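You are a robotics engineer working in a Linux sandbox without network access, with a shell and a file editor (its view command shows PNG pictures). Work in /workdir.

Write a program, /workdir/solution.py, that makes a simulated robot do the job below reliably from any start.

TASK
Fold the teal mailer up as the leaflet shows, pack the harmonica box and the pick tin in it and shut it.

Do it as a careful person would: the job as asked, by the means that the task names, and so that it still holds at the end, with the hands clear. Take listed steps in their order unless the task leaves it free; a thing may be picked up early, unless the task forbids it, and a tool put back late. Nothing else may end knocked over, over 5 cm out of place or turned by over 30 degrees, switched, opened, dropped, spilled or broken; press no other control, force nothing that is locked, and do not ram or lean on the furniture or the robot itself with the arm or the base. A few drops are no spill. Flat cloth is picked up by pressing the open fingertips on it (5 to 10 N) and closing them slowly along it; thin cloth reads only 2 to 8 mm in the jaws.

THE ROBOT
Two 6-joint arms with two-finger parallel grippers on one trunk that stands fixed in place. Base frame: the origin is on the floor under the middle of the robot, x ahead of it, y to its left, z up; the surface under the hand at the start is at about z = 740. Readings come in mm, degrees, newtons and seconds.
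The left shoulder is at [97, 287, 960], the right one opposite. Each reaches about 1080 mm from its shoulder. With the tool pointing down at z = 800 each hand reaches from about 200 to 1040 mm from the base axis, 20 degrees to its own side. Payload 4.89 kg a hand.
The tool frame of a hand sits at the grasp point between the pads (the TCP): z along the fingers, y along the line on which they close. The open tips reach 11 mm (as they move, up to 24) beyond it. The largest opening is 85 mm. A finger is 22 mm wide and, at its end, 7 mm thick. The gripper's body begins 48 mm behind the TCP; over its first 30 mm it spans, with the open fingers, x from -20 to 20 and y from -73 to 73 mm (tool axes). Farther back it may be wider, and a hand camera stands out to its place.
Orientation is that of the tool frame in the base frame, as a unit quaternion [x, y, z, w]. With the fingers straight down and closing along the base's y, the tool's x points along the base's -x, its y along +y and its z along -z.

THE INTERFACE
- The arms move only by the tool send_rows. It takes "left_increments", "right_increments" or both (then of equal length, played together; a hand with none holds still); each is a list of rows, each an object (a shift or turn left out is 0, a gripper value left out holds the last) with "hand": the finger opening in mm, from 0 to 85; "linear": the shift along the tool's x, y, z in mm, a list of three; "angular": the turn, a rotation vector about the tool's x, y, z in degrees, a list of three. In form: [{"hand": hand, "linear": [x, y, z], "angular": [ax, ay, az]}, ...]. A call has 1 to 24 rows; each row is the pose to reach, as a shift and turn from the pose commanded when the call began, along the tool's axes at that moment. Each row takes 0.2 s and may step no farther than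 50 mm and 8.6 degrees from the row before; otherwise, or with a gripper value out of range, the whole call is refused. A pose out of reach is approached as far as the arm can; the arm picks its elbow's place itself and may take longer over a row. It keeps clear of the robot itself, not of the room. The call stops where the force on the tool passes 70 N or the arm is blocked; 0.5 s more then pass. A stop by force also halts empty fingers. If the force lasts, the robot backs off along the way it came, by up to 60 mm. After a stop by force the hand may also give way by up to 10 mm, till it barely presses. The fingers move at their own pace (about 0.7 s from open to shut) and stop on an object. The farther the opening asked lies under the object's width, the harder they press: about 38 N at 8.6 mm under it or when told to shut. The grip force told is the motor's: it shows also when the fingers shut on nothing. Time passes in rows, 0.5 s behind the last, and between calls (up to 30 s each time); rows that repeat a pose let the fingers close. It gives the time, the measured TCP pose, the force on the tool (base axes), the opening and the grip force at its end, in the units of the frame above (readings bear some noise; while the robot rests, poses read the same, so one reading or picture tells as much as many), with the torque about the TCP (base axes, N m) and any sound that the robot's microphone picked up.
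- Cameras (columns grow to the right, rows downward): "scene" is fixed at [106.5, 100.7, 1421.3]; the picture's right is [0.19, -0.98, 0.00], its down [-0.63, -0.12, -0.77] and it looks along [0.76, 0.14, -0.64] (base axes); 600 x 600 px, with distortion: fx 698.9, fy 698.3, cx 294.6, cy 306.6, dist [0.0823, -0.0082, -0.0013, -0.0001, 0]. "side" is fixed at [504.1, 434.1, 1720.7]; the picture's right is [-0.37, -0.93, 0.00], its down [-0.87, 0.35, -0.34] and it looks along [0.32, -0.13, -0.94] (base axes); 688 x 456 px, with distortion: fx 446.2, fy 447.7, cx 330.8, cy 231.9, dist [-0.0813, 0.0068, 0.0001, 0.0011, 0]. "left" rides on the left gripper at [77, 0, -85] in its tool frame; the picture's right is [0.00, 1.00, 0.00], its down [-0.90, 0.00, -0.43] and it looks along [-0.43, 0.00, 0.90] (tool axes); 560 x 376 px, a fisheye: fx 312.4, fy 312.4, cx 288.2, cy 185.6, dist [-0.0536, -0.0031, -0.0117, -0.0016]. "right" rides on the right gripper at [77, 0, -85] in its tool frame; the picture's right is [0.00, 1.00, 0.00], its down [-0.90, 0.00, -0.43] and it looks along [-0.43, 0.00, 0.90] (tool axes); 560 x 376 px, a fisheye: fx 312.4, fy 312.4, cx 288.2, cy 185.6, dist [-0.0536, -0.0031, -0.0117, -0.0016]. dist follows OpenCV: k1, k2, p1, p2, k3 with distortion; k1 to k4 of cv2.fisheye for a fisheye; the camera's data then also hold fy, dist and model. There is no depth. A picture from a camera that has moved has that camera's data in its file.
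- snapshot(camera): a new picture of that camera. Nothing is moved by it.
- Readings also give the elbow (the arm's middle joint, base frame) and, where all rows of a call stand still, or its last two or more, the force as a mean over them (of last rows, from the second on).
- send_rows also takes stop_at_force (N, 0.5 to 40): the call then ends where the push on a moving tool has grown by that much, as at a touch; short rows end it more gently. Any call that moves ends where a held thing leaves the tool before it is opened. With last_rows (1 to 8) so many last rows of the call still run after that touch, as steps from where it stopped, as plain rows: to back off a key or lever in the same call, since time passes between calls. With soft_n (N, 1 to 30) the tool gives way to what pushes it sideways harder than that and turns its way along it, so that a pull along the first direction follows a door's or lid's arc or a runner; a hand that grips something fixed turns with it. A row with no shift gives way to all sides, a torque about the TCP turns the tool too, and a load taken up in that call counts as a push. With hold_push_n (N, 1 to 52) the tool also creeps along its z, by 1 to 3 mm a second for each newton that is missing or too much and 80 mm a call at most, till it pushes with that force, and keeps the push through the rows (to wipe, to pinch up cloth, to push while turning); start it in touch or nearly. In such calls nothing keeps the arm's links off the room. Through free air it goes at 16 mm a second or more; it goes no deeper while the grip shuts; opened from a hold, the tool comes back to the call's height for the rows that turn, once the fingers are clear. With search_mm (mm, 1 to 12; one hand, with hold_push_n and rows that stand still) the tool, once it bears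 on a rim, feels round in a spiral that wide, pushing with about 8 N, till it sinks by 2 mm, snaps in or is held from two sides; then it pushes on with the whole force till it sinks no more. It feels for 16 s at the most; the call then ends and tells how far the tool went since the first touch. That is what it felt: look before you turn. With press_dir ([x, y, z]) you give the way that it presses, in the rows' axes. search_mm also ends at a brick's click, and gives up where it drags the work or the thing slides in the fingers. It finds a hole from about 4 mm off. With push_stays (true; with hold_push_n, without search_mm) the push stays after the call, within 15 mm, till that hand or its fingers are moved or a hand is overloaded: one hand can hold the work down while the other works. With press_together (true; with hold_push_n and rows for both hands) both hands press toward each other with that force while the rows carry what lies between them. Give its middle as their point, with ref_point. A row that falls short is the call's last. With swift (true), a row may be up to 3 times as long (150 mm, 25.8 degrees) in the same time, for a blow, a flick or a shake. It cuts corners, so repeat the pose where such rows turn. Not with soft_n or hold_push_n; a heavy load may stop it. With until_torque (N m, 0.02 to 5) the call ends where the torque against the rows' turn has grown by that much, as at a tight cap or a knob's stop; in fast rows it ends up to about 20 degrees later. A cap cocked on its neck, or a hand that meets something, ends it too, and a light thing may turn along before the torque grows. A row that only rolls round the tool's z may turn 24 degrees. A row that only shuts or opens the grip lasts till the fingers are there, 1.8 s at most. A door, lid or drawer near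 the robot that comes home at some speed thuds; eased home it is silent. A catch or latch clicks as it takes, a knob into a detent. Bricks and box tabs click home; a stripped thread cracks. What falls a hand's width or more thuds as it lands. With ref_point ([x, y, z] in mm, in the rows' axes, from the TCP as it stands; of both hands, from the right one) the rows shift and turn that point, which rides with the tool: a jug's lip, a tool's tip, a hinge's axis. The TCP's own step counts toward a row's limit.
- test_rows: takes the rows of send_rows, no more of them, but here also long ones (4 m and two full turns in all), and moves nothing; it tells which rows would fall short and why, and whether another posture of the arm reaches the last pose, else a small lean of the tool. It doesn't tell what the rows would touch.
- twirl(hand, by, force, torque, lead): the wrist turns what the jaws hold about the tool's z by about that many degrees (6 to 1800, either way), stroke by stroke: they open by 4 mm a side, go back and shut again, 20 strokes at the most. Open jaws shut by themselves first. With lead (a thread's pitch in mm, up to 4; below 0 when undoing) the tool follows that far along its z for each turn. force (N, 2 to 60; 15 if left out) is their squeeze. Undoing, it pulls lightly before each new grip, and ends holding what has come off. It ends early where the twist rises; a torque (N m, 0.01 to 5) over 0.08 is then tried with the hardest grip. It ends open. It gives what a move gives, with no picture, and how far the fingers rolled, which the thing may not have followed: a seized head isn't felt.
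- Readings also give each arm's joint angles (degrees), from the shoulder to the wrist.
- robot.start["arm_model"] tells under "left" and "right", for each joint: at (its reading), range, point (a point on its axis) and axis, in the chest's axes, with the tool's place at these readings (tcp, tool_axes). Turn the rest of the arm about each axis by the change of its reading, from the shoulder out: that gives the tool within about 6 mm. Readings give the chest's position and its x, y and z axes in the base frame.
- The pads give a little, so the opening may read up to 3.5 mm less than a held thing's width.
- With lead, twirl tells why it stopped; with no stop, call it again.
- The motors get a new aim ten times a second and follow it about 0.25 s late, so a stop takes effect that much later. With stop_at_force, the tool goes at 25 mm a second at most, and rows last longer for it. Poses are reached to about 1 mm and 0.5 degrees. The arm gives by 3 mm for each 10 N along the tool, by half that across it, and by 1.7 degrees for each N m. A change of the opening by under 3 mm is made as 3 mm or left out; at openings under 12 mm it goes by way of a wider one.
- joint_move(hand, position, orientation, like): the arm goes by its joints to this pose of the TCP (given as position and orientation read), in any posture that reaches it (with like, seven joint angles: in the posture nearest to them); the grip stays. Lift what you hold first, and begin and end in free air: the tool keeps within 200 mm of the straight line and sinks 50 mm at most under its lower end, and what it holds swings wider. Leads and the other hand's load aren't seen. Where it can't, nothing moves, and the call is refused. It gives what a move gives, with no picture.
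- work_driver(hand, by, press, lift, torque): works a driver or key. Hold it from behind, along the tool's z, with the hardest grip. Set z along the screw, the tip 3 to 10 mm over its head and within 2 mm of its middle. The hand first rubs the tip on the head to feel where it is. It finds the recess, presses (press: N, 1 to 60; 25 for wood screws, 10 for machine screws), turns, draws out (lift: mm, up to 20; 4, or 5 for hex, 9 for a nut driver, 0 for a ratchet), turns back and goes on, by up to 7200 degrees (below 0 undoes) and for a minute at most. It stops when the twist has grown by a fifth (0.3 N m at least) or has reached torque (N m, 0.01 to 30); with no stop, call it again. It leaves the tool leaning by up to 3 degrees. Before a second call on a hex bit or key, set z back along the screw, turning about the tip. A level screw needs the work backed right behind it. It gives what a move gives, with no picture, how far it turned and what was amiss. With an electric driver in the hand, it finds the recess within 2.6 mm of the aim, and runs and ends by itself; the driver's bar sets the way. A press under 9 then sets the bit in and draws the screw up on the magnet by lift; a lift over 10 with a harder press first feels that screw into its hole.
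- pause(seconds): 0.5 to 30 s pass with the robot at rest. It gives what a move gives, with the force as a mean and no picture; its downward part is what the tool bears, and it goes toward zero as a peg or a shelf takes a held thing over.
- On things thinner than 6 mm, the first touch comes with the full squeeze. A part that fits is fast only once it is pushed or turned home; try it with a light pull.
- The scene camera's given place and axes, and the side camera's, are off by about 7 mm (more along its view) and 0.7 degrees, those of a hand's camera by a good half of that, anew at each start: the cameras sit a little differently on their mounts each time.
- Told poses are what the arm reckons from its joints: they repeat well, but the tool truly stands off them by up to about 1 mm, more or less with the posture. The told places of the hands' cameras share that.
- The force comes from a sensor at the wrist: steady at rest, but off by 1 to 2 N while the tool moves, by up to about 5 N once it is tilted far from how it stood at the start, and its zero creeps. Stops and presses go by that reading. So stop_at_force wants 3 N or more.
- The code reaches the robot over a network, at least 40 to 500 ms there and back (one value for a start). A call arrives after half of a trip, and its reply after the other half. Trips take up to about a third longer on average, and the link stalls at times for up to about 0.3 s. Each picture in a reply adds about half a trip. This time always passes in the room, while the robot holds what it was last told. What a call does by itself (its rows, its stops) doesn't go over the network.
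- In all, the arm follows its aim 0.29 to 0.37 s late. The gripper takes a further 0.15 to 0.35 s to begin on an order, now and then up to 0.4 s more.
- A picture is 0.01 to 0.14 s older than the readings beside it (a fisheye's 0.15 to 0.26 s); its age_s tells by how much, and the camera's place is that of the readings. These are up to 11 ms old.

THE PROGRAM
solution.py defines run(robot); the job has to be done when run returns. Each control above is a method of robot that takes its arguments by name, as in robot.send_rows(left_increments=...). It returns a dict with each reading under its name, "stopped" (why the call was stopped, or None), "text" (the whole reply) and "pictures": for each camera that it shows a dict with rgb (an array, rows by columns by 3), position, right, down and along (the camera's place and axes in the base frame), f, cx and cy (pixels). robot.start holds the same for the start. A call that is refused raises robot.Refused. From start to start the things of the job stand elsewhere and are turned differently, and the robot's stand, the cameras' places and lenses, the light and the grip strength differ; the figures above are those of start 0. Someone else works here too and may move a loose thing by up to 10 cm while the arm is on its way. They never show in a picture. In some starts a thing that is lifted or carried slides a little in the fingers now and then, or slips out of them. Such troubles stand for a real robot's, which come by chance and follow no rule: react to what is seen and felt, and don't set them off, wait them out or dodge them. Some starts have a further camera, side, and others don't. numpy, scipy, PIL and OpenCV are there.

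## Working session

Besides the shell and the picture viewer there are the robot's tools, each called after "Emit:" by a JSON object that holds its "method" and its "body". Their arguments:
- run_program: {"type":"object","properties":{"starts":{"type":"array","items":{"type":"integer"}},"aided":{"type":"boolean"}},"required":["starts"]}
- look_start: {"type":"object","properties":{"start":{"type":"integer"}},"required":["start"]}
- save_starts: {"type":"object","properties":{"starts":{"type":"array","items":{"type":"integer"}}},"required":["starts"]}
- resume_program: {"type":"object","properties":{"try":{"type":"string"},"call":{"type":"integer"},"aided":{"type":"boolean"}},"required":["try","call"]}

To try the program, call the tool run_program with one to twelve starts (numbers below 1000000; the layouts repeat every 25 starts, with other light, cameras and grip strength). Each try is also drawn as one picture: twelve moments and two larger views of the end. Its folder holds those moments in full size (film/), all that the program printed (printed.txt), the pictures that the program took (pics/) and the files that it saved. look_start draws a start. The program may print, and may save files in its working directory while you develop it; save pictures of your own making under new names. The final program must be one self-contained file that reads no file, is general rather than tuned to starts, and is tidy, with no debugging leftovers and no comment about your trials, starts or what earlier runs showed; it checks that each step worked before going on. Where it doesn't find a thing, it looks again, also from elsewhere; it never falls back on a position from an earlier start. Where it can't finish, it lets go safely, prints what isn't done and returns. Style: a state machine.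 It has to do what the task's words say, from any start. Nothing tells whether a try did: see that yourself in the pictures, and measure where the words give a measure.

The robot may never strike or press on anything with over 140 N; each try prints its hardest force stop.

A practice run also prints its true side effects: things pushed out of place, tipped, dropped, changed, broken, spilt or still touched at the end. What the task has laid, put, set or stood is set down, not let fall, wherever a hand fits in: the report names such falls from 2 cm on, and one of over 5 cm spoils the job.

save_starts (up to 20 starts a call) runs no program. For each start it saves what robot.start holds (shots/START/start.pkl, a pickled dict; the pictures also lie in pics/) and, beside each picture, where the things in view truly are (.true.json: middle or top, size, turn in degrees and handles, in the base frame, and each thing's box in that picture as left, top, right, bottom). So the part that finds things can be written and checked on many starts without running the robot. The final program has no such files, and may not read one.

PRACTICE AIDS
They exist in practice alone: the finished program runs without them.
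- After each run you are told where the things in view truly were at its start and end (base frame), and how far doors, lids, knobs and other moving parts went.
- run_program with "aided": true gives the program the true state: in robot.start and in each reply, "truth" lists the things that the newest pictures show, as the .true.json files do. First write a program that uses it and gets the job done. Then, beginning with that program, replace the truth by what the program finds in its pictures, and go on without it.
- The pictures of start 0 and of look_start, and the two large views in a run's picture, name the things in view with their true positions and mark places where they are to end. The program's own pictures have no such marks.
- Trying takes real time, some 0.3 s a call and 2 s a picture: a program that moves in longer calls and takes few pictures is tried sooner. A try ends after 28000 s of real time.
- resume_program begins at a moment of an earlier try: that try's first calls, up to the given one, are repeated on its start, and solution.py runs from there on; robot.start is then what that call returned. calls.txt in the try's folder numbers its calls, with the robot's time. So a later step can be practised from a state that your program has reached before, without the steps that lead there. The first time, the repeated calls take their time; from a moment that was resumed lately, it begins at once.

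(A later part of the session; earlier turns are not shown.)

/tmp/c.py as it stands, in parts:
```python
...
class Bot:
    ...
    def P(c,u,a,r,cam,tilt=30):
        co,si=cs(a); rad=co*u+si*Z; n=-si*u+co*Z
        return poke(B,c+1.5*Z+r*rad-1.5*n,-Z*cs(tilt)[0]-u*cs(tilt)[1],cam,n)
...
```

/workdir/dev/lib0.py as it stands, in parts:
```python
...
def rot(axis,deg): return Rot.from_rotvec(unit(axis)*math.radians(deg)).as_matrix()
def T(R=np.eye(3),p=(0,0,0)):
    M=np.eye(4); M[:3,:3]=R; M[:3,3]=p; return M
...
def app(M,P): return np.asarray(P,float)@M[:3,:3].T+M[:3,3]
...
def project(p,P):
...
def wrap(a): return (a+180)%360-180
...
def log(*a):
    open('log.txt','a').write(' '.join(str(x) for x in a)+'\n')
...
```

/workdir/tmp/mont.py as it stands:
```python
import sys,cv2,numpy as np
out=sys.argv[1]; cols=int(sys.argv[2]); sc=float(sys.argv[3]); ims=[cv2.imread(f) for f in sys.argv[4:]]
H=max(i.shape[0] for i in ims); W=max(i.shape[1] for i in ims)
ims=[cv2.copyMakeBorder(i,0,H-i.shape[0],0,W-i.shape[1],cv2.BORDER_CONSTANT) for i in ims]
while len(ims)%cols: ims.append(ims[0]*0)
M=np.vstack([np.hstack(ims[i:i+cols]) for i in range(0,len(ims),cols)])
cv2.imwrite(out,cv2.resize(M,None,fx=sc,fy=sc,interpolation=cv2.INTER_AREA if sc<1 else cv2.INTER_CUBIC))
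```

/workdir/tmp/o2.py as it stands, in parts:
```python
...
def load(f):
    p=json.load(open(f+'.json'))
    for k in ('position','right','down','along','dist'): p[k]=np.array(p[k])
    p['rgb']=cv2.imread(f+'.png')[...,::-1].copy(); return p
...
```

View /workdir/tmp/a.png

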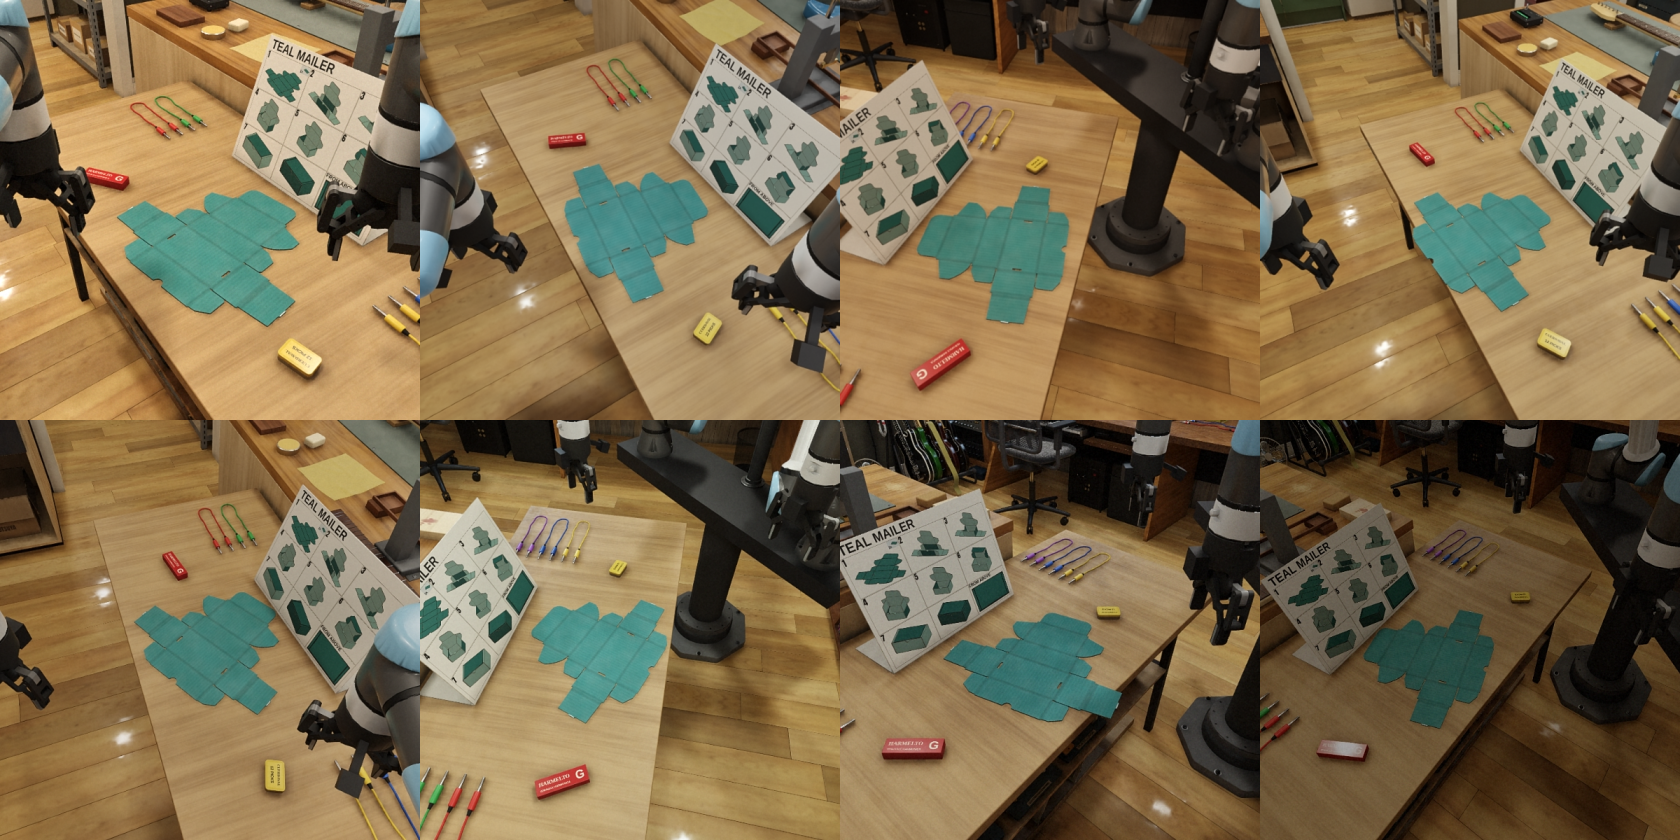

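View /workdir/tmp/b.png

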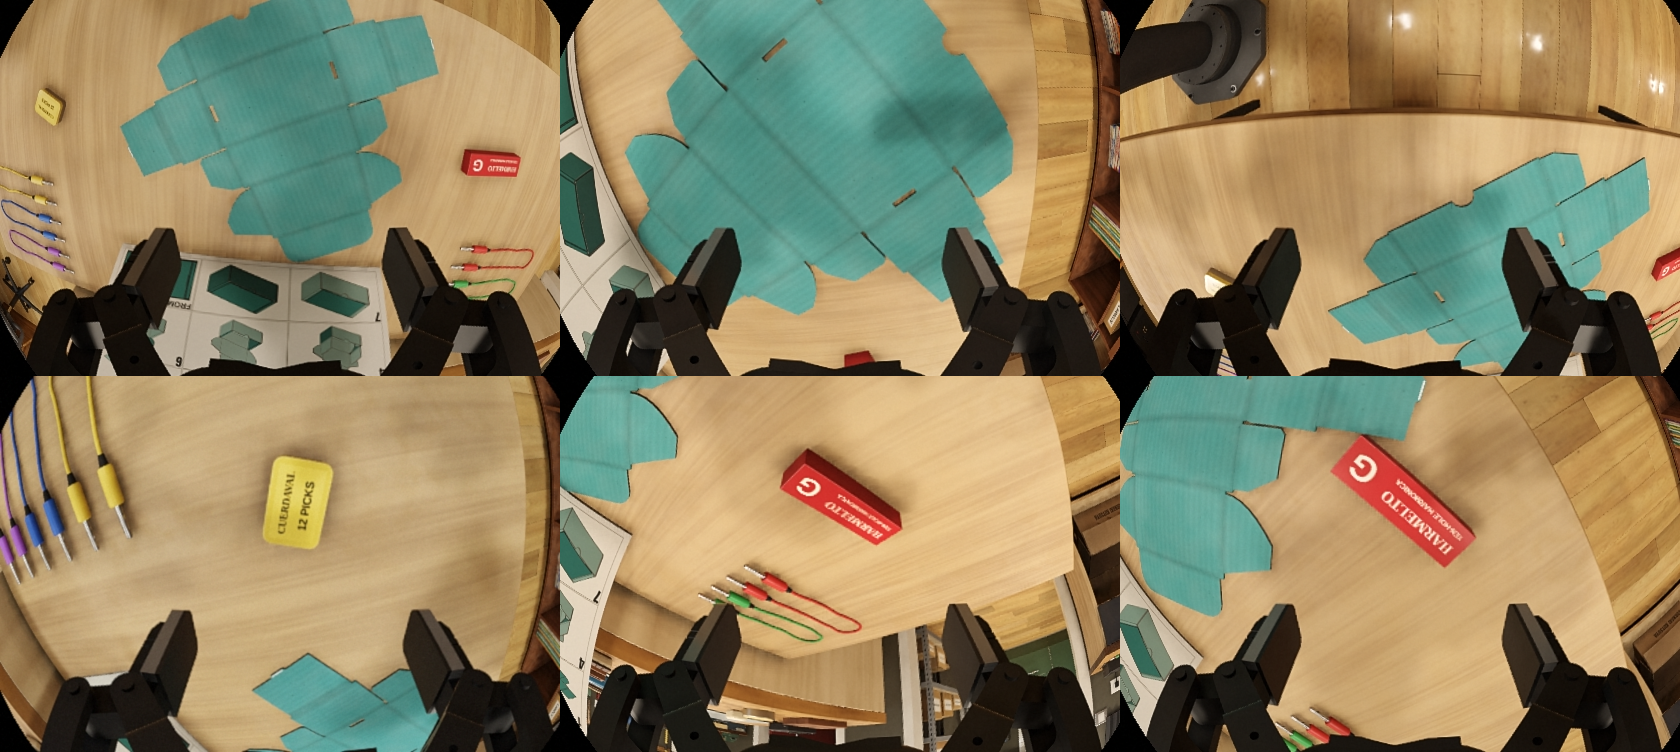

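```bash
cd /workdir; cut -c1-170 runs/009_start2/log.txt | head -40; echo; cut -c1-150 runs/016_start2/log.txt; cat tmp/edge.py
```

```text
press t=12 box[0. 0. 1.] y0.0 t0 FL[ 2.3 -3.9 13.2] FR[ 0.1 -0.4 -0.8] w85.7/60.0 
dragged t=16 box[-38.9  10.6   2. ] y8.0 t0 FL[ 0.3 -0.1 -0.9] FR[ 0.2 -0.4 -0.1] w85.2/60.0 lbe=1
at wall t=21 box[0. 0. 2.] y0.0 t0 FL[ 1.9 -1.4  0.4] FR[-1.4  0.3  0.4] w30.5/0.0 
pinched t=22 box[0. 0. 2.] y0.0 t0 FL[ 2.  -1.7  1.1] FR[-1.6  0.8  0.6] w2.9/0.0 
pressed t=24 box[0. 0. 2.] y0.0 t0 FL[ 0.8 -1.   2. ] FR[ 0.6 -0.6 11. ] w2.9/0.0 
45 t=26 box[-0.2 13.6 34. ] y0.0 t44 FL[-0.7 -2.9 -1.1] FR[ 0.3  0.1 11.8] w3.1/0.0 bw=43 fw=2 l=1 row=0
back t=29 box[-1.1 53.  47. ] y-1.0 t97 FL[-0.8 -3.1  7.1] FR[-1.6  2.5 11.7] w2.9/0.0 bw=98 fw=3 l=1 row=-22
58 t=31 box[-0.5 22.2 40. ] y-1.0 t57 FL[-0.8  0.1  2.4] FR[ 1.5  1.2 11. ] w3.1/0.0 bw=56 fw=1 low=1 l=1
R off t=33 box[ 1.1 23.4 40. ] y0.0 t55 FL[ 0.9 -0.1  0.2] FR[-1.5  0.8  0. ] w3.1/0.0 bw=54 fw=3 lbe=1 low=1 row=-5
down t=36 box[-0.6  0.8  2. ] y0.0 t0 FL[ 2.  -2.3  2.4] FR[-1.   1.   0.2] w3.1/0.0 bw=40 lbe=1 rwt2=0
front t=39 box[-0.8 -0.6  2. ] y0.0 t0 FL[ 0.5 -0.9  6.9] FR[-1.1  0.7  0.4] w3.1/0.0 bw=40 fw=94 lbe=1 llw=1 low=1 row=-1
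moved t=41 box[-1.1  0.2  2. ] y0.0 t0 FL[-1.5  0.2  4.3] FR[-0.1  1.7  0.4] w3.1/0.0 bw=39 fw=94 lbe=1 llw=1
front ear t=47 box[-4.8  2.7  1. ] y2.0 t0 FL[-5.9  1.   3.4] FR[ 8.1  1.4 -0.2] w3.6/0.0 bw=39 fw=94 lbe=1 rfe=96 riw=1 rwt2=1
off t=48 box[-2.   1.3  2. ] y1.0 t0 FL[-1.5 -0.4  4.9] FR[-0.6  2.   0.2] w3.1/0.0 bw=39 fw=94 lbe=1 rfe=96 riw=1 rwt2=1
behind t=50 box[-4.2 -0.4  2. ] y1.0 t0 FL[-7.6 -5.7  5.7] FR[11.5  8.3  4.3] w3.1/0.0 bw=35 fw=94 lbe=1 rbe=-4 rfe=96 riw=1 rwt2=1
back ear t=52 box[-3.   1.5  2. ] y1.0 t0 FL[-3.  -2.   4.7] FR[1.1 2.3 0.2] w3.1/0.0 bw=49 fw=94 lbe=1 rbe=103 rfe=95 riw=1 rwt2=1
lifted t=54 box[-0.5 -2.9 20. ] y0.0 t19 FL[-0.2 -1.2  0.2] FR[-0.1  0.8  4.9] w2.9/0.0 fw=41 rfe=54 riw=1 row=-3 rwt2=1
under t=56 box[-4.8 -4.3 20. ] y0.0 t18 FL[-7.8 -3.6  0.7] FR[ 7.6  4.4 -0.3] w3.1/0.0 fw=43 rfe=54 riw=7 row=-0 rwt2=7
30 t=57 box[-2.1  0.3  2. ] y0.0 t0 FL[-1.1 -1.9  2.8] FR[1.2 2.6 0. ] w3.1/0.0 fw=60 lbe=1 rbe=51 rfe=54 riw=10 row=23 rwt2=10
side up t=59 box[-2.1  0.3  1. ] y1.0 t0 FL[-0.6 -2.2  3.5] FR[0.6 1.  0.7] w2.9/0.0 bw=38 fw=59 lbe=1 rbe=84 rfe=86 riw=8 row=83 rwt2=9
wall up t=60 box[-1.   1.2  1. ] y0.0 t0 FL[-0.   0.4  3.5] FR[0.7 0.9 0.5] w2.9/0.0 bw=38 fw=89 lbe=1 rbe=85 rfe=89 riw=6 row=85 rwt2=7
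roll60 t=62 box[-2.   1.3  1. ] y0.0 t0 FL[ 0.4 -0.1  4.5] FR[0.4 1.6 2.6] w2.9/0.0 bw=38 fw=89 lbe=1 rbe=90 rfe=90 riw=13 row=90 rwt2=43
open30 t=64 box[-2.   1.3  1. ] y0.0 t0 FL[-0.4  0.1  4.4] FR[1.3 0.5 1.3] w2.9/29.5 bw=38 fw=89 lbe=1 rbe=90 rfe=90 riw=12 row=90 rwt2=50
flat t=65 box[-1.1  0.2  1. ] y0.0 t0 FL[2.3 1.2 3.1] FR[-0.  -0.9  1.9] w2.9/30.0 bw=38 fw=89 lbe=1 rbe=87 rfe=89 riw=11 row=88 rwt2=70
open55 t=66 box[-2.1  0.3  1. ] y0.0 t0 FL[ 0.7 -0.7  3.3] FR[0.5 0.  1.4] w3.1/55.2 bw=38 fw=89 lbe=1 rbe=87 rfe=89 riw=10 row=87 rwt2=75
down t=68 box[-2.1  0.3  1. ] y0.0 t0 FL[ 1.2 -0.4  3.4] FR[-3.   0.2  3.7] w3.1/54.7 bw=38 fw=89 lbe=1 rbe=89 rfe=89 riw=62 row=89 rwt2=99
pinch45 t=69 box[-1.1  0.2  1. ] y0.0 t0 FL[2.  0.  3.3] FR[-3.8 -0.9  3.2] w3.1/45.1 bw=38 fw=89 lbe=1 rbe=89 rfe=89 riw=63 row=89 rwt2=98
clock: 69.3
left_position: [596.1, 282.6, 798.2]
left_orientation: [0.728, -0.634, 0.198, 0.168]
left_force: [0.3, -2.0, 3.3]
left_moment: [0.0, -0.2, 0.12]
left_opening: 3.1
left_finger_force: 17.5
left_joint angles: [-13.1, 26.2, 0.0, 120.9, 144.5, 60.0, 84.1]
left_elbow: [245.0, 456.0, 1341.0]
ri
pinch35 t=71 box[ 0.9 -0.1  1. ] y-1.0 t0 FL[7.2 0.3 3.5] FR[-7.4 -2.3  4. ] w3.1/35.3 bw=38 fw=89 lbe=1 rbe=89 rfe=89 riw=63 row=89 rwt2=98
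clock: 70.8
left_position: [596.4, 280.8, 798.1]

HEARD click
start t=73 box[0. 0. 1.] y0.0 t0 FL[ 0.9 -0.4  5. ] FR[-4.2 -0.   5.3] w3.1/0.0 bw=38 fw=89 lbe=1 rbe=89 rfe=89 riw=98 row=90 rwt2=81
behind t=78 box[-0.9 -1.4  2. ] y0.0 t0 FL[-0.2 -1.4  1.5] FR[-1.3  0.1  2. ] w2.9/10.1 bw=38 fw=90 lbe=1 rfe=89 riw=98 row=90 rwt2=81
92 t=82 box[-0.7  0.5  7. ] y1.0 t3 FL[-4.3 -0.4  3. ] FR[3.8 2.8 0.9] w3.1/0.0 bw=82 fw=91 llw=1 low=3 l=8 rfe=89 rwt2=81 tf=2
100 t=83 box[-0.7  0.5  9. ] y2.0 t4 FL[-6.2 -1.8  5.3] FR[6.6 4.1 0.4] w3.1/0.5 bw=91 fw=91 llw=1 low=4 l=7 rfe=89 rwt2=81
off t=85 box[ 1.2 -0.7  5. ] y0.0 t3 FL[ 0.7 -1.4  5.7] FR[-1.4  2.1  0.4] w2.9/0.0 bw=88 fw=90 llw=1 low=3 rfe=89 riw=98 rwt2=81
R at t=89 box[ 1.2 -0.7  5. ] y0.0 t3 FL[ 1.9 -0.6  3.4] FR[-0.6  1.1  0.4] w2.9/24.7 bw=88 fw=90 llw=1 low=2 rbe=89 rfe=89 riw=98 row=90 rwt2=81
R holds t=91 box[ 1.  -1.7  5. ] y0.0 t3 FL[ 1.8 -1.4  4.4] FR[-0.4  2.   0.6] w2.9/2.9 bw=88 fw=90 llw=1 low=2 rbe=89 rfe=89 riw=98 row=90 rwt2=81
L off t=96 box[ 0.  -1.6  5. ] y0.0 t2 FL[ 0.4 -0.4  0.5] FR[0.1 1.5 1.2] w24.7/2.9 bw=88 fw=90 rbe=89 rfe=89 riw=98 row=90 rwt2=81
front ear t=100 box[ 1.  -1.7  5. ] y0.0 t2 FL[-0.4 -0.4  0.3] FR[0.6 0.5 0.4] w0.0/2.9 bw=88 fw=90 lfe=153 llw=1 low=2 rbe=89 rfe=89 riw=98 row=90 rw
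off t=101 box[ 0.  -1.6  5. ] y0.0 t2 FL[ 1.1 -1.2 -0.1] FR[-0.5  0.8  0.3] w0.0/2.9 bw=88 fw=90 lfe=78 low=2 rbe=89 rfe=89 riw=98 row=90 rwt2=81
behind t=103 box[ 1.  -1.7  5. ] y0.0 t2 FL[-0.1 -1.1  0.8] FR[-0.6  1.   0.3] w0.0/2.9 bw=88 fw=90 llw=1 low=2 rbe=89 rfe=89 riw=98 row=90 rwt2=81
back ear t=106 box[ 1.  -1.7  5. ] y0.0 t2 FL[-0.3 -2.3  0.1] FR[0.5 1.9 0.2] w0.0/3.1 bw=88 fw=90 lbe=150 lfe=78 llw=1 low=2 rbe=89 rfe=89 riw=98 row
off t=107 box[ 1.  -1.7  5. ] y0.0 t2 FL[ 1.2 -1.7  0.5] FR[-0.3  1.   0.2] w0.0/2.9 fw=90 lbe=76 lfe=78 llw=1 low=2 rbe=89 rfe=89 riw=98 row=90 rwt2=
lifted t=109 box[ 2.  -1.9 45. ] y0.0 t3 FL[ 0.5 -0.9  0.4] FR[-0.2  1.2 -0.6] w0.0/2.9 bw=88 fw=90 lfe=78 rbe=89 rfe=89 riw=98 row=90 rwt2=81
under t=110 box[ 1.  -1.7 44. ] y0.0 t3 FL[ 0.2 -1.2 -0.9] FR[-0.6  1.4  0. ] w0.0/2.9 bw=88 fw=90 liw=1 low=3 lwt2=1 rbe=89 rfe=89 riw=98 row=90 rwt2
30 t=112 box[ 0.  -1.6  5. ] y0.0 t2 FL[ 0.6 -1.4 -0.6] FR[0.1 1.2 1. ] w0.0/3.1 bw=88 fw=89 liw=10 low=24 lwt2=11 rbe=89 rfe=89 riw=98 row=90 rwt2=81
side up t=114 box[ 1.  -1.7  5. ] y0.0 t2 FL[-0.1 -0.8  0.4] FR[0.7 0.5 0.9] w0.0/2.9 fw=89 lbe=89 lfe=89 liw=6 llw=1 low=88 lwt2=7 rbe=89 rfe=89 riw=
rolled t=118 box[ 0.  -1.6  5. ] y0.0 t2 FL[ 0.4 -1.   0.9] FR[-1.   1.4 -0.1] w56.4/2.9 fw=90 lbe=90 lfe=90 liw=47 llw=1 low=90 lwt2=99 rbe=89 rfe=89
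pinch30 t=119 box[ 0.  -1.6  5. ] y0.0 t2 FL[ 1.7 -1.7 -0.4] FR[-1.9  1.5  0.4] w30.7/2.9 bw=87 fw=90 lbe=90 lfe=90 liw=56 low=90 lwt2=99 rbe=89 rfe=8
pinch18 t=120 box[-0.9 -1.4  4. ] y0.0 t2 FL[ 3.  -0.8  1.7] FR[-2.9  2.1 -1.4] w21.1/3.1 fw=90 lbe=89 lfe=89 liw=82 llw=1 low=89 lwt2=85 rbe=89 rfe=8
pinch6 t=121 box[ 0.  -1.6  4. ] y0.0 t2 FL[ 2.4 -0.   2. ] FR[-2.8  1.8 -1.1] w9.6/3.1 fw=90 lbe=90 lfe=90 liw=109 llw=1 low=90 lwt2=71 rbe=89 rfe=89
away t=124 box[ 0.  -1.6  5. ] y0.0 t2 FL[-0.1  0.5 -0.9] FR[-0.6  1.2 -0.1] w19.9/2.9 fw=90 lbe=89 lfe=89 liw=100 llw=1 low=90 lwt2=79 rbe=89 rfe=89 
HEARD click
top t=126 box[ 0.  -1.6  5. ] y0.0 t2 FL[ 3.5 -1.2  5.4] FR[-3.8  1.9 -0.7] w0.0/3.1 fw=90 lbe=89 lfe=89 liw=94 llw=1 low=90 lwt2=85 rbe=89 rfe=89 riw
done t=127 box[ 1.  -1.7  5. ] y0.0 t2 FL[ 0.3 -0.6  0.2] FR[-0.6  1.   0. ] w0.0/2.9 fw=90 lfe=89 liw=94 llw=1 low=90 lwt2=85 rbe=89 rfe=89 riw=98 ro
at tuck t=132 box[ 1.  -1.7  5. ] y0.0 t2 FL[-0.8 -0.2 -0.2] FR[-0.5  1.2  0.1] w40.1/2.9 bw=89 fw=90 lfe=89 llw=1 rbe=89 rfe=89 riw=98 row=90 rwt2=81
tuck held t=134 box[ 1.  -1.7  5. ] y0.0 t2 FL[-0.6 -0.3  0.1] FR[-0.6  0.8 -0.1] w2.9/2.9 bw=89 fw=90 lfe=89 llw=1 l=1 rbe=89 rfe=89 riw=98 row=90 rw
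tuck 120 t=137 box[-0.9 -1.4  5. ] y0.0 t2 FL[ 5.1 -2.5  7.7] FR[-4.5  1.9  1.7] w4.1/2.9 bw=87 fw=89 lfe=89 llw=1 lwt2=85 l=-31 rbe=89 rfe=89 riw=98 
tuck free t=142 box[ 1.  -1.7  5. ] y0.0 t2 FL[-1.2 -1.9 -0.4] FR[-0.2  1.5 -0.4] w40.1/2.9 bw=91 fw=90 lfe=89 liw=94 l=1 rbe=89 rfe=89 riw=98 row=90 
import sys,glob,json,os; sys.path[:0]=['/workdir/dev','/workdir/tmp']
from lib0 import *; from o2 import load,ortho
ims=[]
B=T(rot(Z,-135),(0,0,740))
for n in range(0,8):
    th={}
    for f in glob.glob(f'shots/{n}/pics/*.true.json'):
        for t in json.load(open(f))['things']: th.setdefault(t['name'],[]).append(t)
    def uv(c): return round((c[0]+c[1])/2**.5),round((c[0]-c[1])/2**.5)
    print(n,{k:sorted({uv(t['centre']) for t in v}) for k,v in th.items() if ('plug' in k or 'leaflet' in k) and 'centre' in v[0]})
    for c in ('scene','left'):
        im=ortho(load(f'shots/{n}/pics/000_{c}'),B,-1300,-100,100,800,.4,0)
        if 'yellow patch plug' in th:
            e=min(uv(t['centre'])[1] for t in th['yellow patch plug'])-347
            cv2.line(im,(0,int((800-e)*.4)),(480,int((800-e)*.4)),(255,0,0),1)
        ims.append(im)
cv2.imwrite('tmp/a.png',np.vstack([np.hstack(ims[i:i+4]) for i in range(0,16,4)])[...,::-1])
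```

```bash
cd /workdir; cat > tmp/lay.py <<'E'
import json,glob,numpy as np,pickle
for n in range(25):
    th={}
    for f in glob.glob(f'shots/{n}/pics/*.true.json'):
        for t in json.load(open(f))['things']: th.setdefault(t['name'],[]).append(t)
    uv=lambda c:((c[0]+c[1])/2**.5,(c[0]-c[1])/2**.5)
    try: e=round(min(uv(t['centre'])[1] for t in th['yellow patch plug'])-347)
    except: e=0
    s='%2d e%3d'%(n,e)
    for k in ('teal mailer','pick tin','harmonica box'):
        if k in th:
            t=th[k][0]; u,v=uv(t['centre']); s+=' | %4.0f %3.0f %4.0f %s'%(u,v-e,t['yaw'],'x'.join('%d'%x for x in t['size'])+' z%d'%t['foot_top_z'][0])
    lf=[k for k in th if 'leaf' in k or 'sheet' in k or 'card' in k]
    st=pickle.load(open(f'shots/{n}/start.pkl','rb'))
    print(s,np.round(st['pictures']['scene']['position']),[(k,np.round(uv(th[k][0]['centre']))-[0,e],th[k][0].get('yaw')) for k in lf])
print(set(th))
print({k:(v if not hasattr(v,'shape') else v.shape) for k,v in st['pictures']['left'].items()})
E
python3 tmp/lay.py
```

```text
 0 e213 |  735 165 -124 166x91x3 z740 |  443 165   59 61x39x17 z740 | 1068 122 -100 108x33x21 z740 [ 106.  101. 1421.] []
 1 e213 |  830 136 -141 166x91x3 z740 |  494 189  -22 61x39x17 z740 | 1152 150  -66 108x33x21 z740 [ 318.  178. 1616.] []
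 2 e164 |  776 144 -128 166x91x3 z740 |  482 191   23 61x39x17 z740 | 1104 203    9 108x33x21 z740 [1048.  913. 1520.] []
 3 e164 |  778  92 -128 166x91x3 z740 |  450 135 -102 61x39x17 z740 | 1175 129 -126 108x33x21 z740 [ 143.  164. 1508.] []
 4 e164 |  805 165 -105 166x91x3 z740 |  461 209 -159 61x39x17 z740 | 1138 192 -125 108x33x21 z740 [ 266.   65. 1598.] []
 5 e164 |  782 136 -155 166x91x3 z740 |  452 196   31 61x39x17 z740 | 1132 182  164 108x33x21 z740 [1089.  843. 1567.] []
 6 e213 |  820 173  150 166x91x3 z740 |  501 170   -4 61x39x17 z740 | 1115 196  176 108x33x21 z740 [ 873. 1006. 1428.] []
 7 e213 |  750 157  176 166x91x3 z740 |  458 211   55 61x39x17 z740 | 1071 165  144 108x33x21 z740 [ 829.  907. 1444.] []
 8 e213 |  730 187  -69 166x91x3 z740 |  463 127   83 61x39x17 z740 | 1146  78  104 108x33x21 z740 [1040. 1073. 1415.] []
 9 e164 |  772 197  -85 166x91x3 z740 |  475 175   -5 61x39x17 z740 | 1109 214   70 108x33x21 z740 [ 945.  910. 1538.] []
10 e164 |  786 152 -115 166x91x3 z740 |  440 127   -8 61x39x17 z740 | 1147 188  164 108x33x21 z740 [ 847.  983. 1564.] []
11 e213 |  737 108 -141 166x91x3 z740 |  447 189 -162 61x39x17 z740 | 1134 128  -22 108x33x21 z740 [ 759. 1000. 1469.] []
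12 e164 |  776 138 -176 166x91x3 z740 |  502 147   68 61x39x17 z740 | 1132 180  -70 108x33x21 z740 [ 226.  281. 1631.] []
13 e164 |  718 165   97 166x91x3 z740 |  441 203  -13 61x39x17 z740 | 1114 132   18 108x33x21 z740 [ 292.    8. 1572.] []
14 e163 |  799 148 -142 166x91x3 z740 |  489 146  -85 61x39x17 z740 | 1102 192  -84 108x33x21 z740 [ 877. 1068. 1370.] []
15 e213 |  770 133 -149 166x91x3 z740 |  502 176  100 61x39x17 z740 | 1126 208   -3 108x33x21 z740 [ 925.  987. 1462.] []
16 e164 |  699 163  165 166x91x3 z740 |  442 163  148 61x39x17 z740 | 1102 139  115 108x33x21 z740 [ 670.  856. 1586.] []
17 e113 |  831 155 -167 166x91x3 z740 |  470 197  -86 61x39x17 z740 | 1163 188   70 108x33x21 z740 [ 735. 1162. 1409.] []
18 e164 |  748 147 -150 166x91x3 z740 |  537 206    5 61x39x17 z740 | 1080 209   -8 108x33x21 z740 [ 995.  925. 1484.] []
19 e164 |  774 199  176 166x91x3 z740 |  438 178  -90 61x39x17 z740 | 1086 150 -160 108x33x21 z740 [1121.  956. 1381.] []
20 e164 |  811 111 -136 166x91x3 z740 |  468 212 -120 61x39x17 z740 | 1093 207  167 108x33x21 z740 [ 283.   33. 1570.] []
21 e213 |  790 106 -107 166x91x3 z740 |  477 147 -152 61x39x17 z740 | 1149 188 -146 108x33x21 z740 [ 282.   88. 1618.] []
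22 e164 |  795 182 -165 166x91x3 z740 |  481 171  108 61x39x17 z740 | 1131 143   88 108x33x21 z740 [   8.  190. 1361.] []
23 e164 |  801 172  164 166x91x3 z740 |  518 166 -115 61x39x17 z740 | 1131 204  -79 108x33x21 z740 [ 303.   96. 1625.] []
24 e164 |  759 117 -159 166x91x3 z740 |  518 209  -26 61x39x17 z740 | 1087 209 -180 108x33x21 z740 [1100.  955. 1394.] []
{'blue patch plug', 'teal mailer right lid wing', 'teal mailer front wall', 'pick tin', 'teal mailer right back ear', 'harmonica box', 'teal mailer', 'yellow patch plug', 'yellow patch lead', 'teal mailer right outer wall', 'teal mailer right inner wall', 'teal mailer inside', 'teal mailer right front ear', 'teal mailer right wall top'}
{'position': (3,), 'right': (3,), 'down': (3,), 'along': (3,), 'f': 312.4, 'cx': 288.2, 'cy': 185.6, 'fy': 312.4, 'dist': (4,), 'model': 'fisheye', 'age_s': 0.204, 'rgb': (376, 560, 3)}
```

```bash
cd /workdir; cat > tmp/crops.py <<'E'
import sys,glob,json; sys.path[:0]=['/workdir/dev','/workdir/tmp']
from lib0 import *; from o2 import load
ims=[]
for name,cams in (('pick tin',('right','scene')),('harmonica box',('scene',))):
  for c in cams:
    for n in range(40):
        th=[t for t in json.load(open(f'shots/{n}/pics/000_{c}.true.json'))['things'] if t['name']==name]
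        im=np.zeros((100,100,3),np.uint8)
        if th:
            p=load(f'shots/{n}/pics/000_{c}'); x,y=project(p,th[0]['centre']); s=max(th[0]['box'][2]-th[0]['box'][0],th[0]['box'][3]-th[0]['box'][1])+24
            im=cv2.resize(cv2.getRectSubPix(p['rgb'],(s,s),(x,y)),(100,100),interpolation=cv2.INTER_CUBIC)
        cv2.putText(im,str(n),(2,12),0,.4,(255,255,255)); ims.append(im)
cv2.imwrite('tmp/a.png',np.vstack([np.hstack(ims[i:i+15]) for i in range(0,120,15)])[...,::-1])
E
python3 tmp/crops.py; ls runs/021_start2/pics runs/023_start2/pics runs/016_start2/pics | grep png | tr '\n' ' '
```

```text
077_right.png 083_right.png 096_scene.png 097_right.png 106_scene.png 109_scene.png 133_scene.png 145_scene.png 154_scene.png 165_scene.png 167_scene.png 173_left.png 169_scene.png 174_scene.png 181_left.png 
```

View /workdir/tmp/a.png

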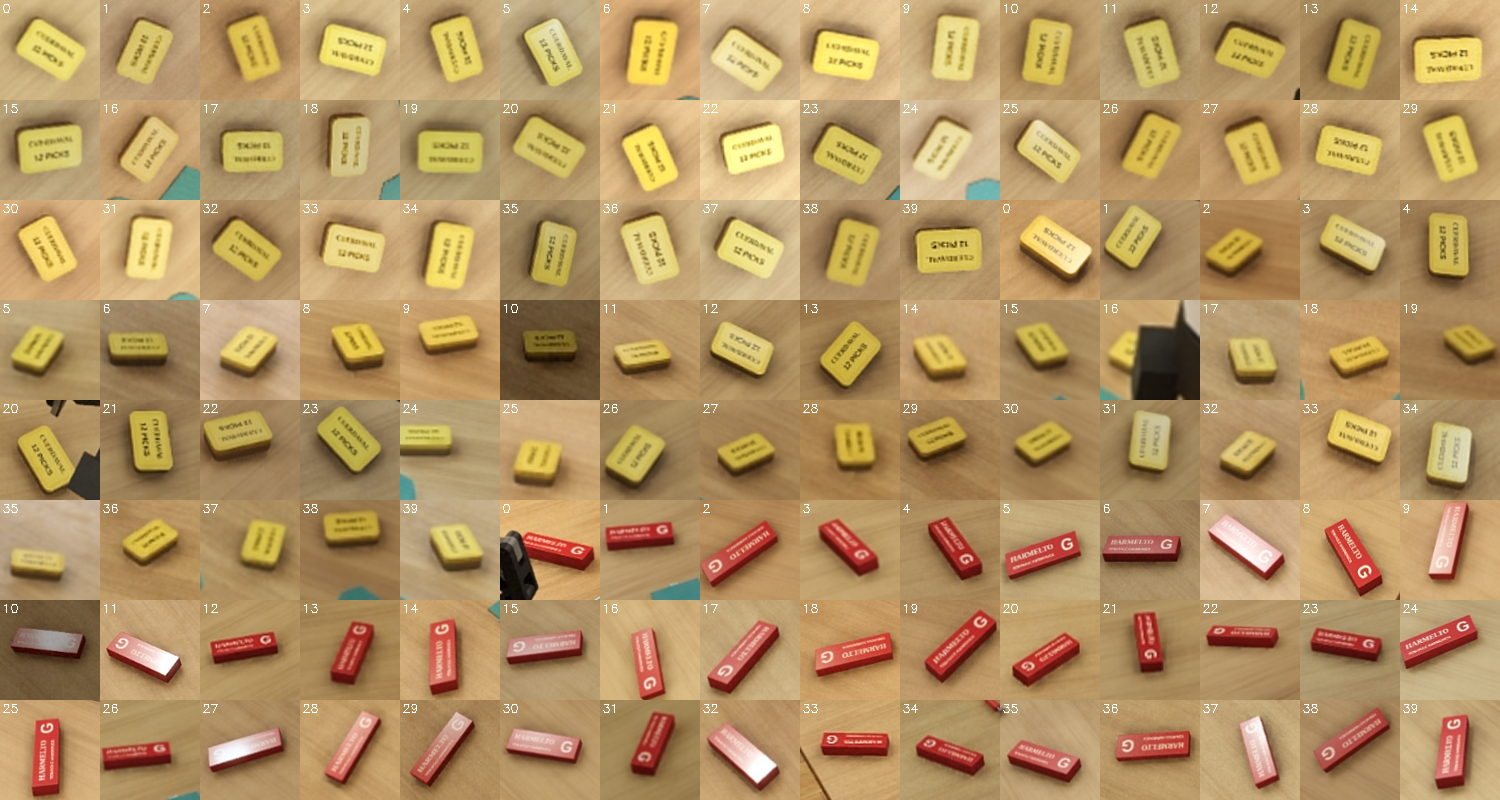

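```bash
cd /workdir; cat > tmp/cols.py <<'E'
import sys,glob,json; sys.path[:0]=['/workdir/dev','/workdir/tmp']
from lib0 import *; from o2 import load
np.set_printoptions(precision=2)
out={}
for n in range(40):
  for c in ('scene','left','right'):
    p=load(f'shots/{n}/pics/000_{c}'); th={t['name']:t for t in json.load(open(f'shots/{n}/pics/000_{c}.true.json'))['things']}
    im=cv2.GaussianBlur(p['rgb'].astype(np.float32),(0,0),1)+3; r,g,b=cv2.split(im)
    hsv=cv2.cvtColor(im/258,cv2.COLOR_RGB2HSV); wood=(hsv[...,0]>15)&(hsv[...,0]<50)&(hsv[...,1]>.15)&(hsv[...,2]>.12)
    A=np.log(g/r); B=np.log(b/g); a0,b0=np.median(A[wood]),np.median(B[wood]); h0=np.median(hsv[...,0][wood])
    out.setdefault('wood '+c,[]).append((a0,b0,h0,np.median(hsv[...,1][wood]),np.median(hsv[...,2][wood])))
    for name,ext in (('teal mailer',(60,35,2)),('pick tin',(24,15,8)),('harmonica box',(48,13,10))):
        if name in th:
            t=th[name]; M=T(rot(Z,t['yaw']),t['centre']); P=np.random.uniform(-1,1,(300,3))*ext; P[:,2]=ext[2]
            uv=np.round(project(p,app(M,P))).astype(int); k=(uv[:,0]>0)&(uv[:,1]>0)&(uv[:,0]<r.shape[1])&(uv[:,1]<r.shape[0])
            if k.mean()<1: continue
            i=uv[:,1],uv[:,0]
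            if np.median(hsv[...,1][i])<.12: continue
            out.setdefault(name+' '+c,[]).append((np.median(A[i])-a0,np.median(B[i])-b0,wrap(np.median(wrap(hsv[...,0][i]-h0-90)+90)),np.median(hsv[...,1][i]),np.median(hsv[...,2][i])))
for k,v in sorted(out.items()):
    v=np.array(v); print('%-20s'%k,len(v),*[np.percentile(v[:,i],(0,8,50,92,100)) for i in range(4)])
E
python3 tmp/cols.py; python3 tmp/mont.py tmp/b.png 4 0.75 runs/016_start2/pics/{077_right,083_right,096_scene,097_right}.png runs/021_start2/pics/{133,145,154}_scene.png runs/023_start2/pics/181_left.png
```

```text
harmonica box left   18 [-1.06 -0.5  -0.36 -0.22 -0.08] [0.19 0.23 0.3  0.33 0.34] [-34.77 -33.06 -28.24 -23.08 -13.14] [0.42 0.43 0.49 0.59 0.75]
harmonica box right  38 [-0.42 -0.26 -0.01  0.09  0.12] [-0.01  0.08  0.17  0.27  0.31] [-37.18 -29.85 -10.65  -2.23   3.33] [0.16 0.18 0.32 0.49 0.53]
harmonica box scene  38 [-1.06 -0.89 -0.5   0.02  0.04] [-0.05  0.08  0.3   0.37  0.45] [-35.4  -31.42 -27.23 -18.75  -6.53] [0.25 0.27 0.6  0.7  0.83]
pick tin left        39 [0.08 0.09 0.11 0.15 0.17] [-0.37 -0.28 -0.14  0.08  0.21] [ 9.16 10.28 12.38 13.92 20.05] [0.3  0.34 0.48 0.6  0.63]
pick tin right       40 [0.06 0.07 0.07 0.09 0.12] [-0.6  -0.48 -0.31 -0.11 -0.05] [ 9.03 11.49 12.65 14.92 19.42] [0.31 0.38 0.53 0.63 0.66]
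pick tin scene       40 [-0.1  -0.02  0.08  0.13  0.15] [-0.57 -0.54 -0.29  0.08  0.28] [-0.55  1.45 12.16 14.41 15.87] [0.22 0.37 0.58 0.67 0.71]
teal mailer left     40 [-0.11  0.02  0.65  0.71  0.74] [0.03 0.22 0.37 0.41 0.43] [ -7.76  -6.   132.98 139.29 142.05] [0.32 0.35 0.38 0.42 0.55]
teal mailer right    40 [0.01 0.56 0.69 0.74 0.79] [0.15 0.21 0.27 0.29 0.31] [ -5.31 125.64 134.3  138.88 142.84] [0.33 0.35 0.41 0.44 0.46]
teal mailer scene    40 [0.71 0.73 0.82 0.88 0.93] [0.25 0.27 0.35 0.4  0.45] [125.63 129.77 135.95 141.56 144.29] [0.38 0.41 0.45 0.48 0.5 ]
wood left            40 [-0.29 -0.26 -0.21 -0.17 -0.16] [-0.51 -0.51 -0.45 -0.37 -0.32] [31.76 33.6  36.17 38.38 39.11] [0.4  0.42 0.49 0.53 0.56]
wood right           40 [-0.22 -0.21 -0.17 -0.13 -0.12] [-0.41 -0.38 -0.33 -0.29 -0.23] [32.96 34.16 36.88 39.19 41.3 ] [0.3  0.34 0.39 0.45 0.47]
wood scene           40 [-0.27 -0.25 -0.21 -0.17 -0.14] [-0.52 -0.49 -0.42 -0.33 -0.29] [32.23 32.89 34.66 37.35 38.41] [0.36 0.41 0.47 0.52 0.55]
```

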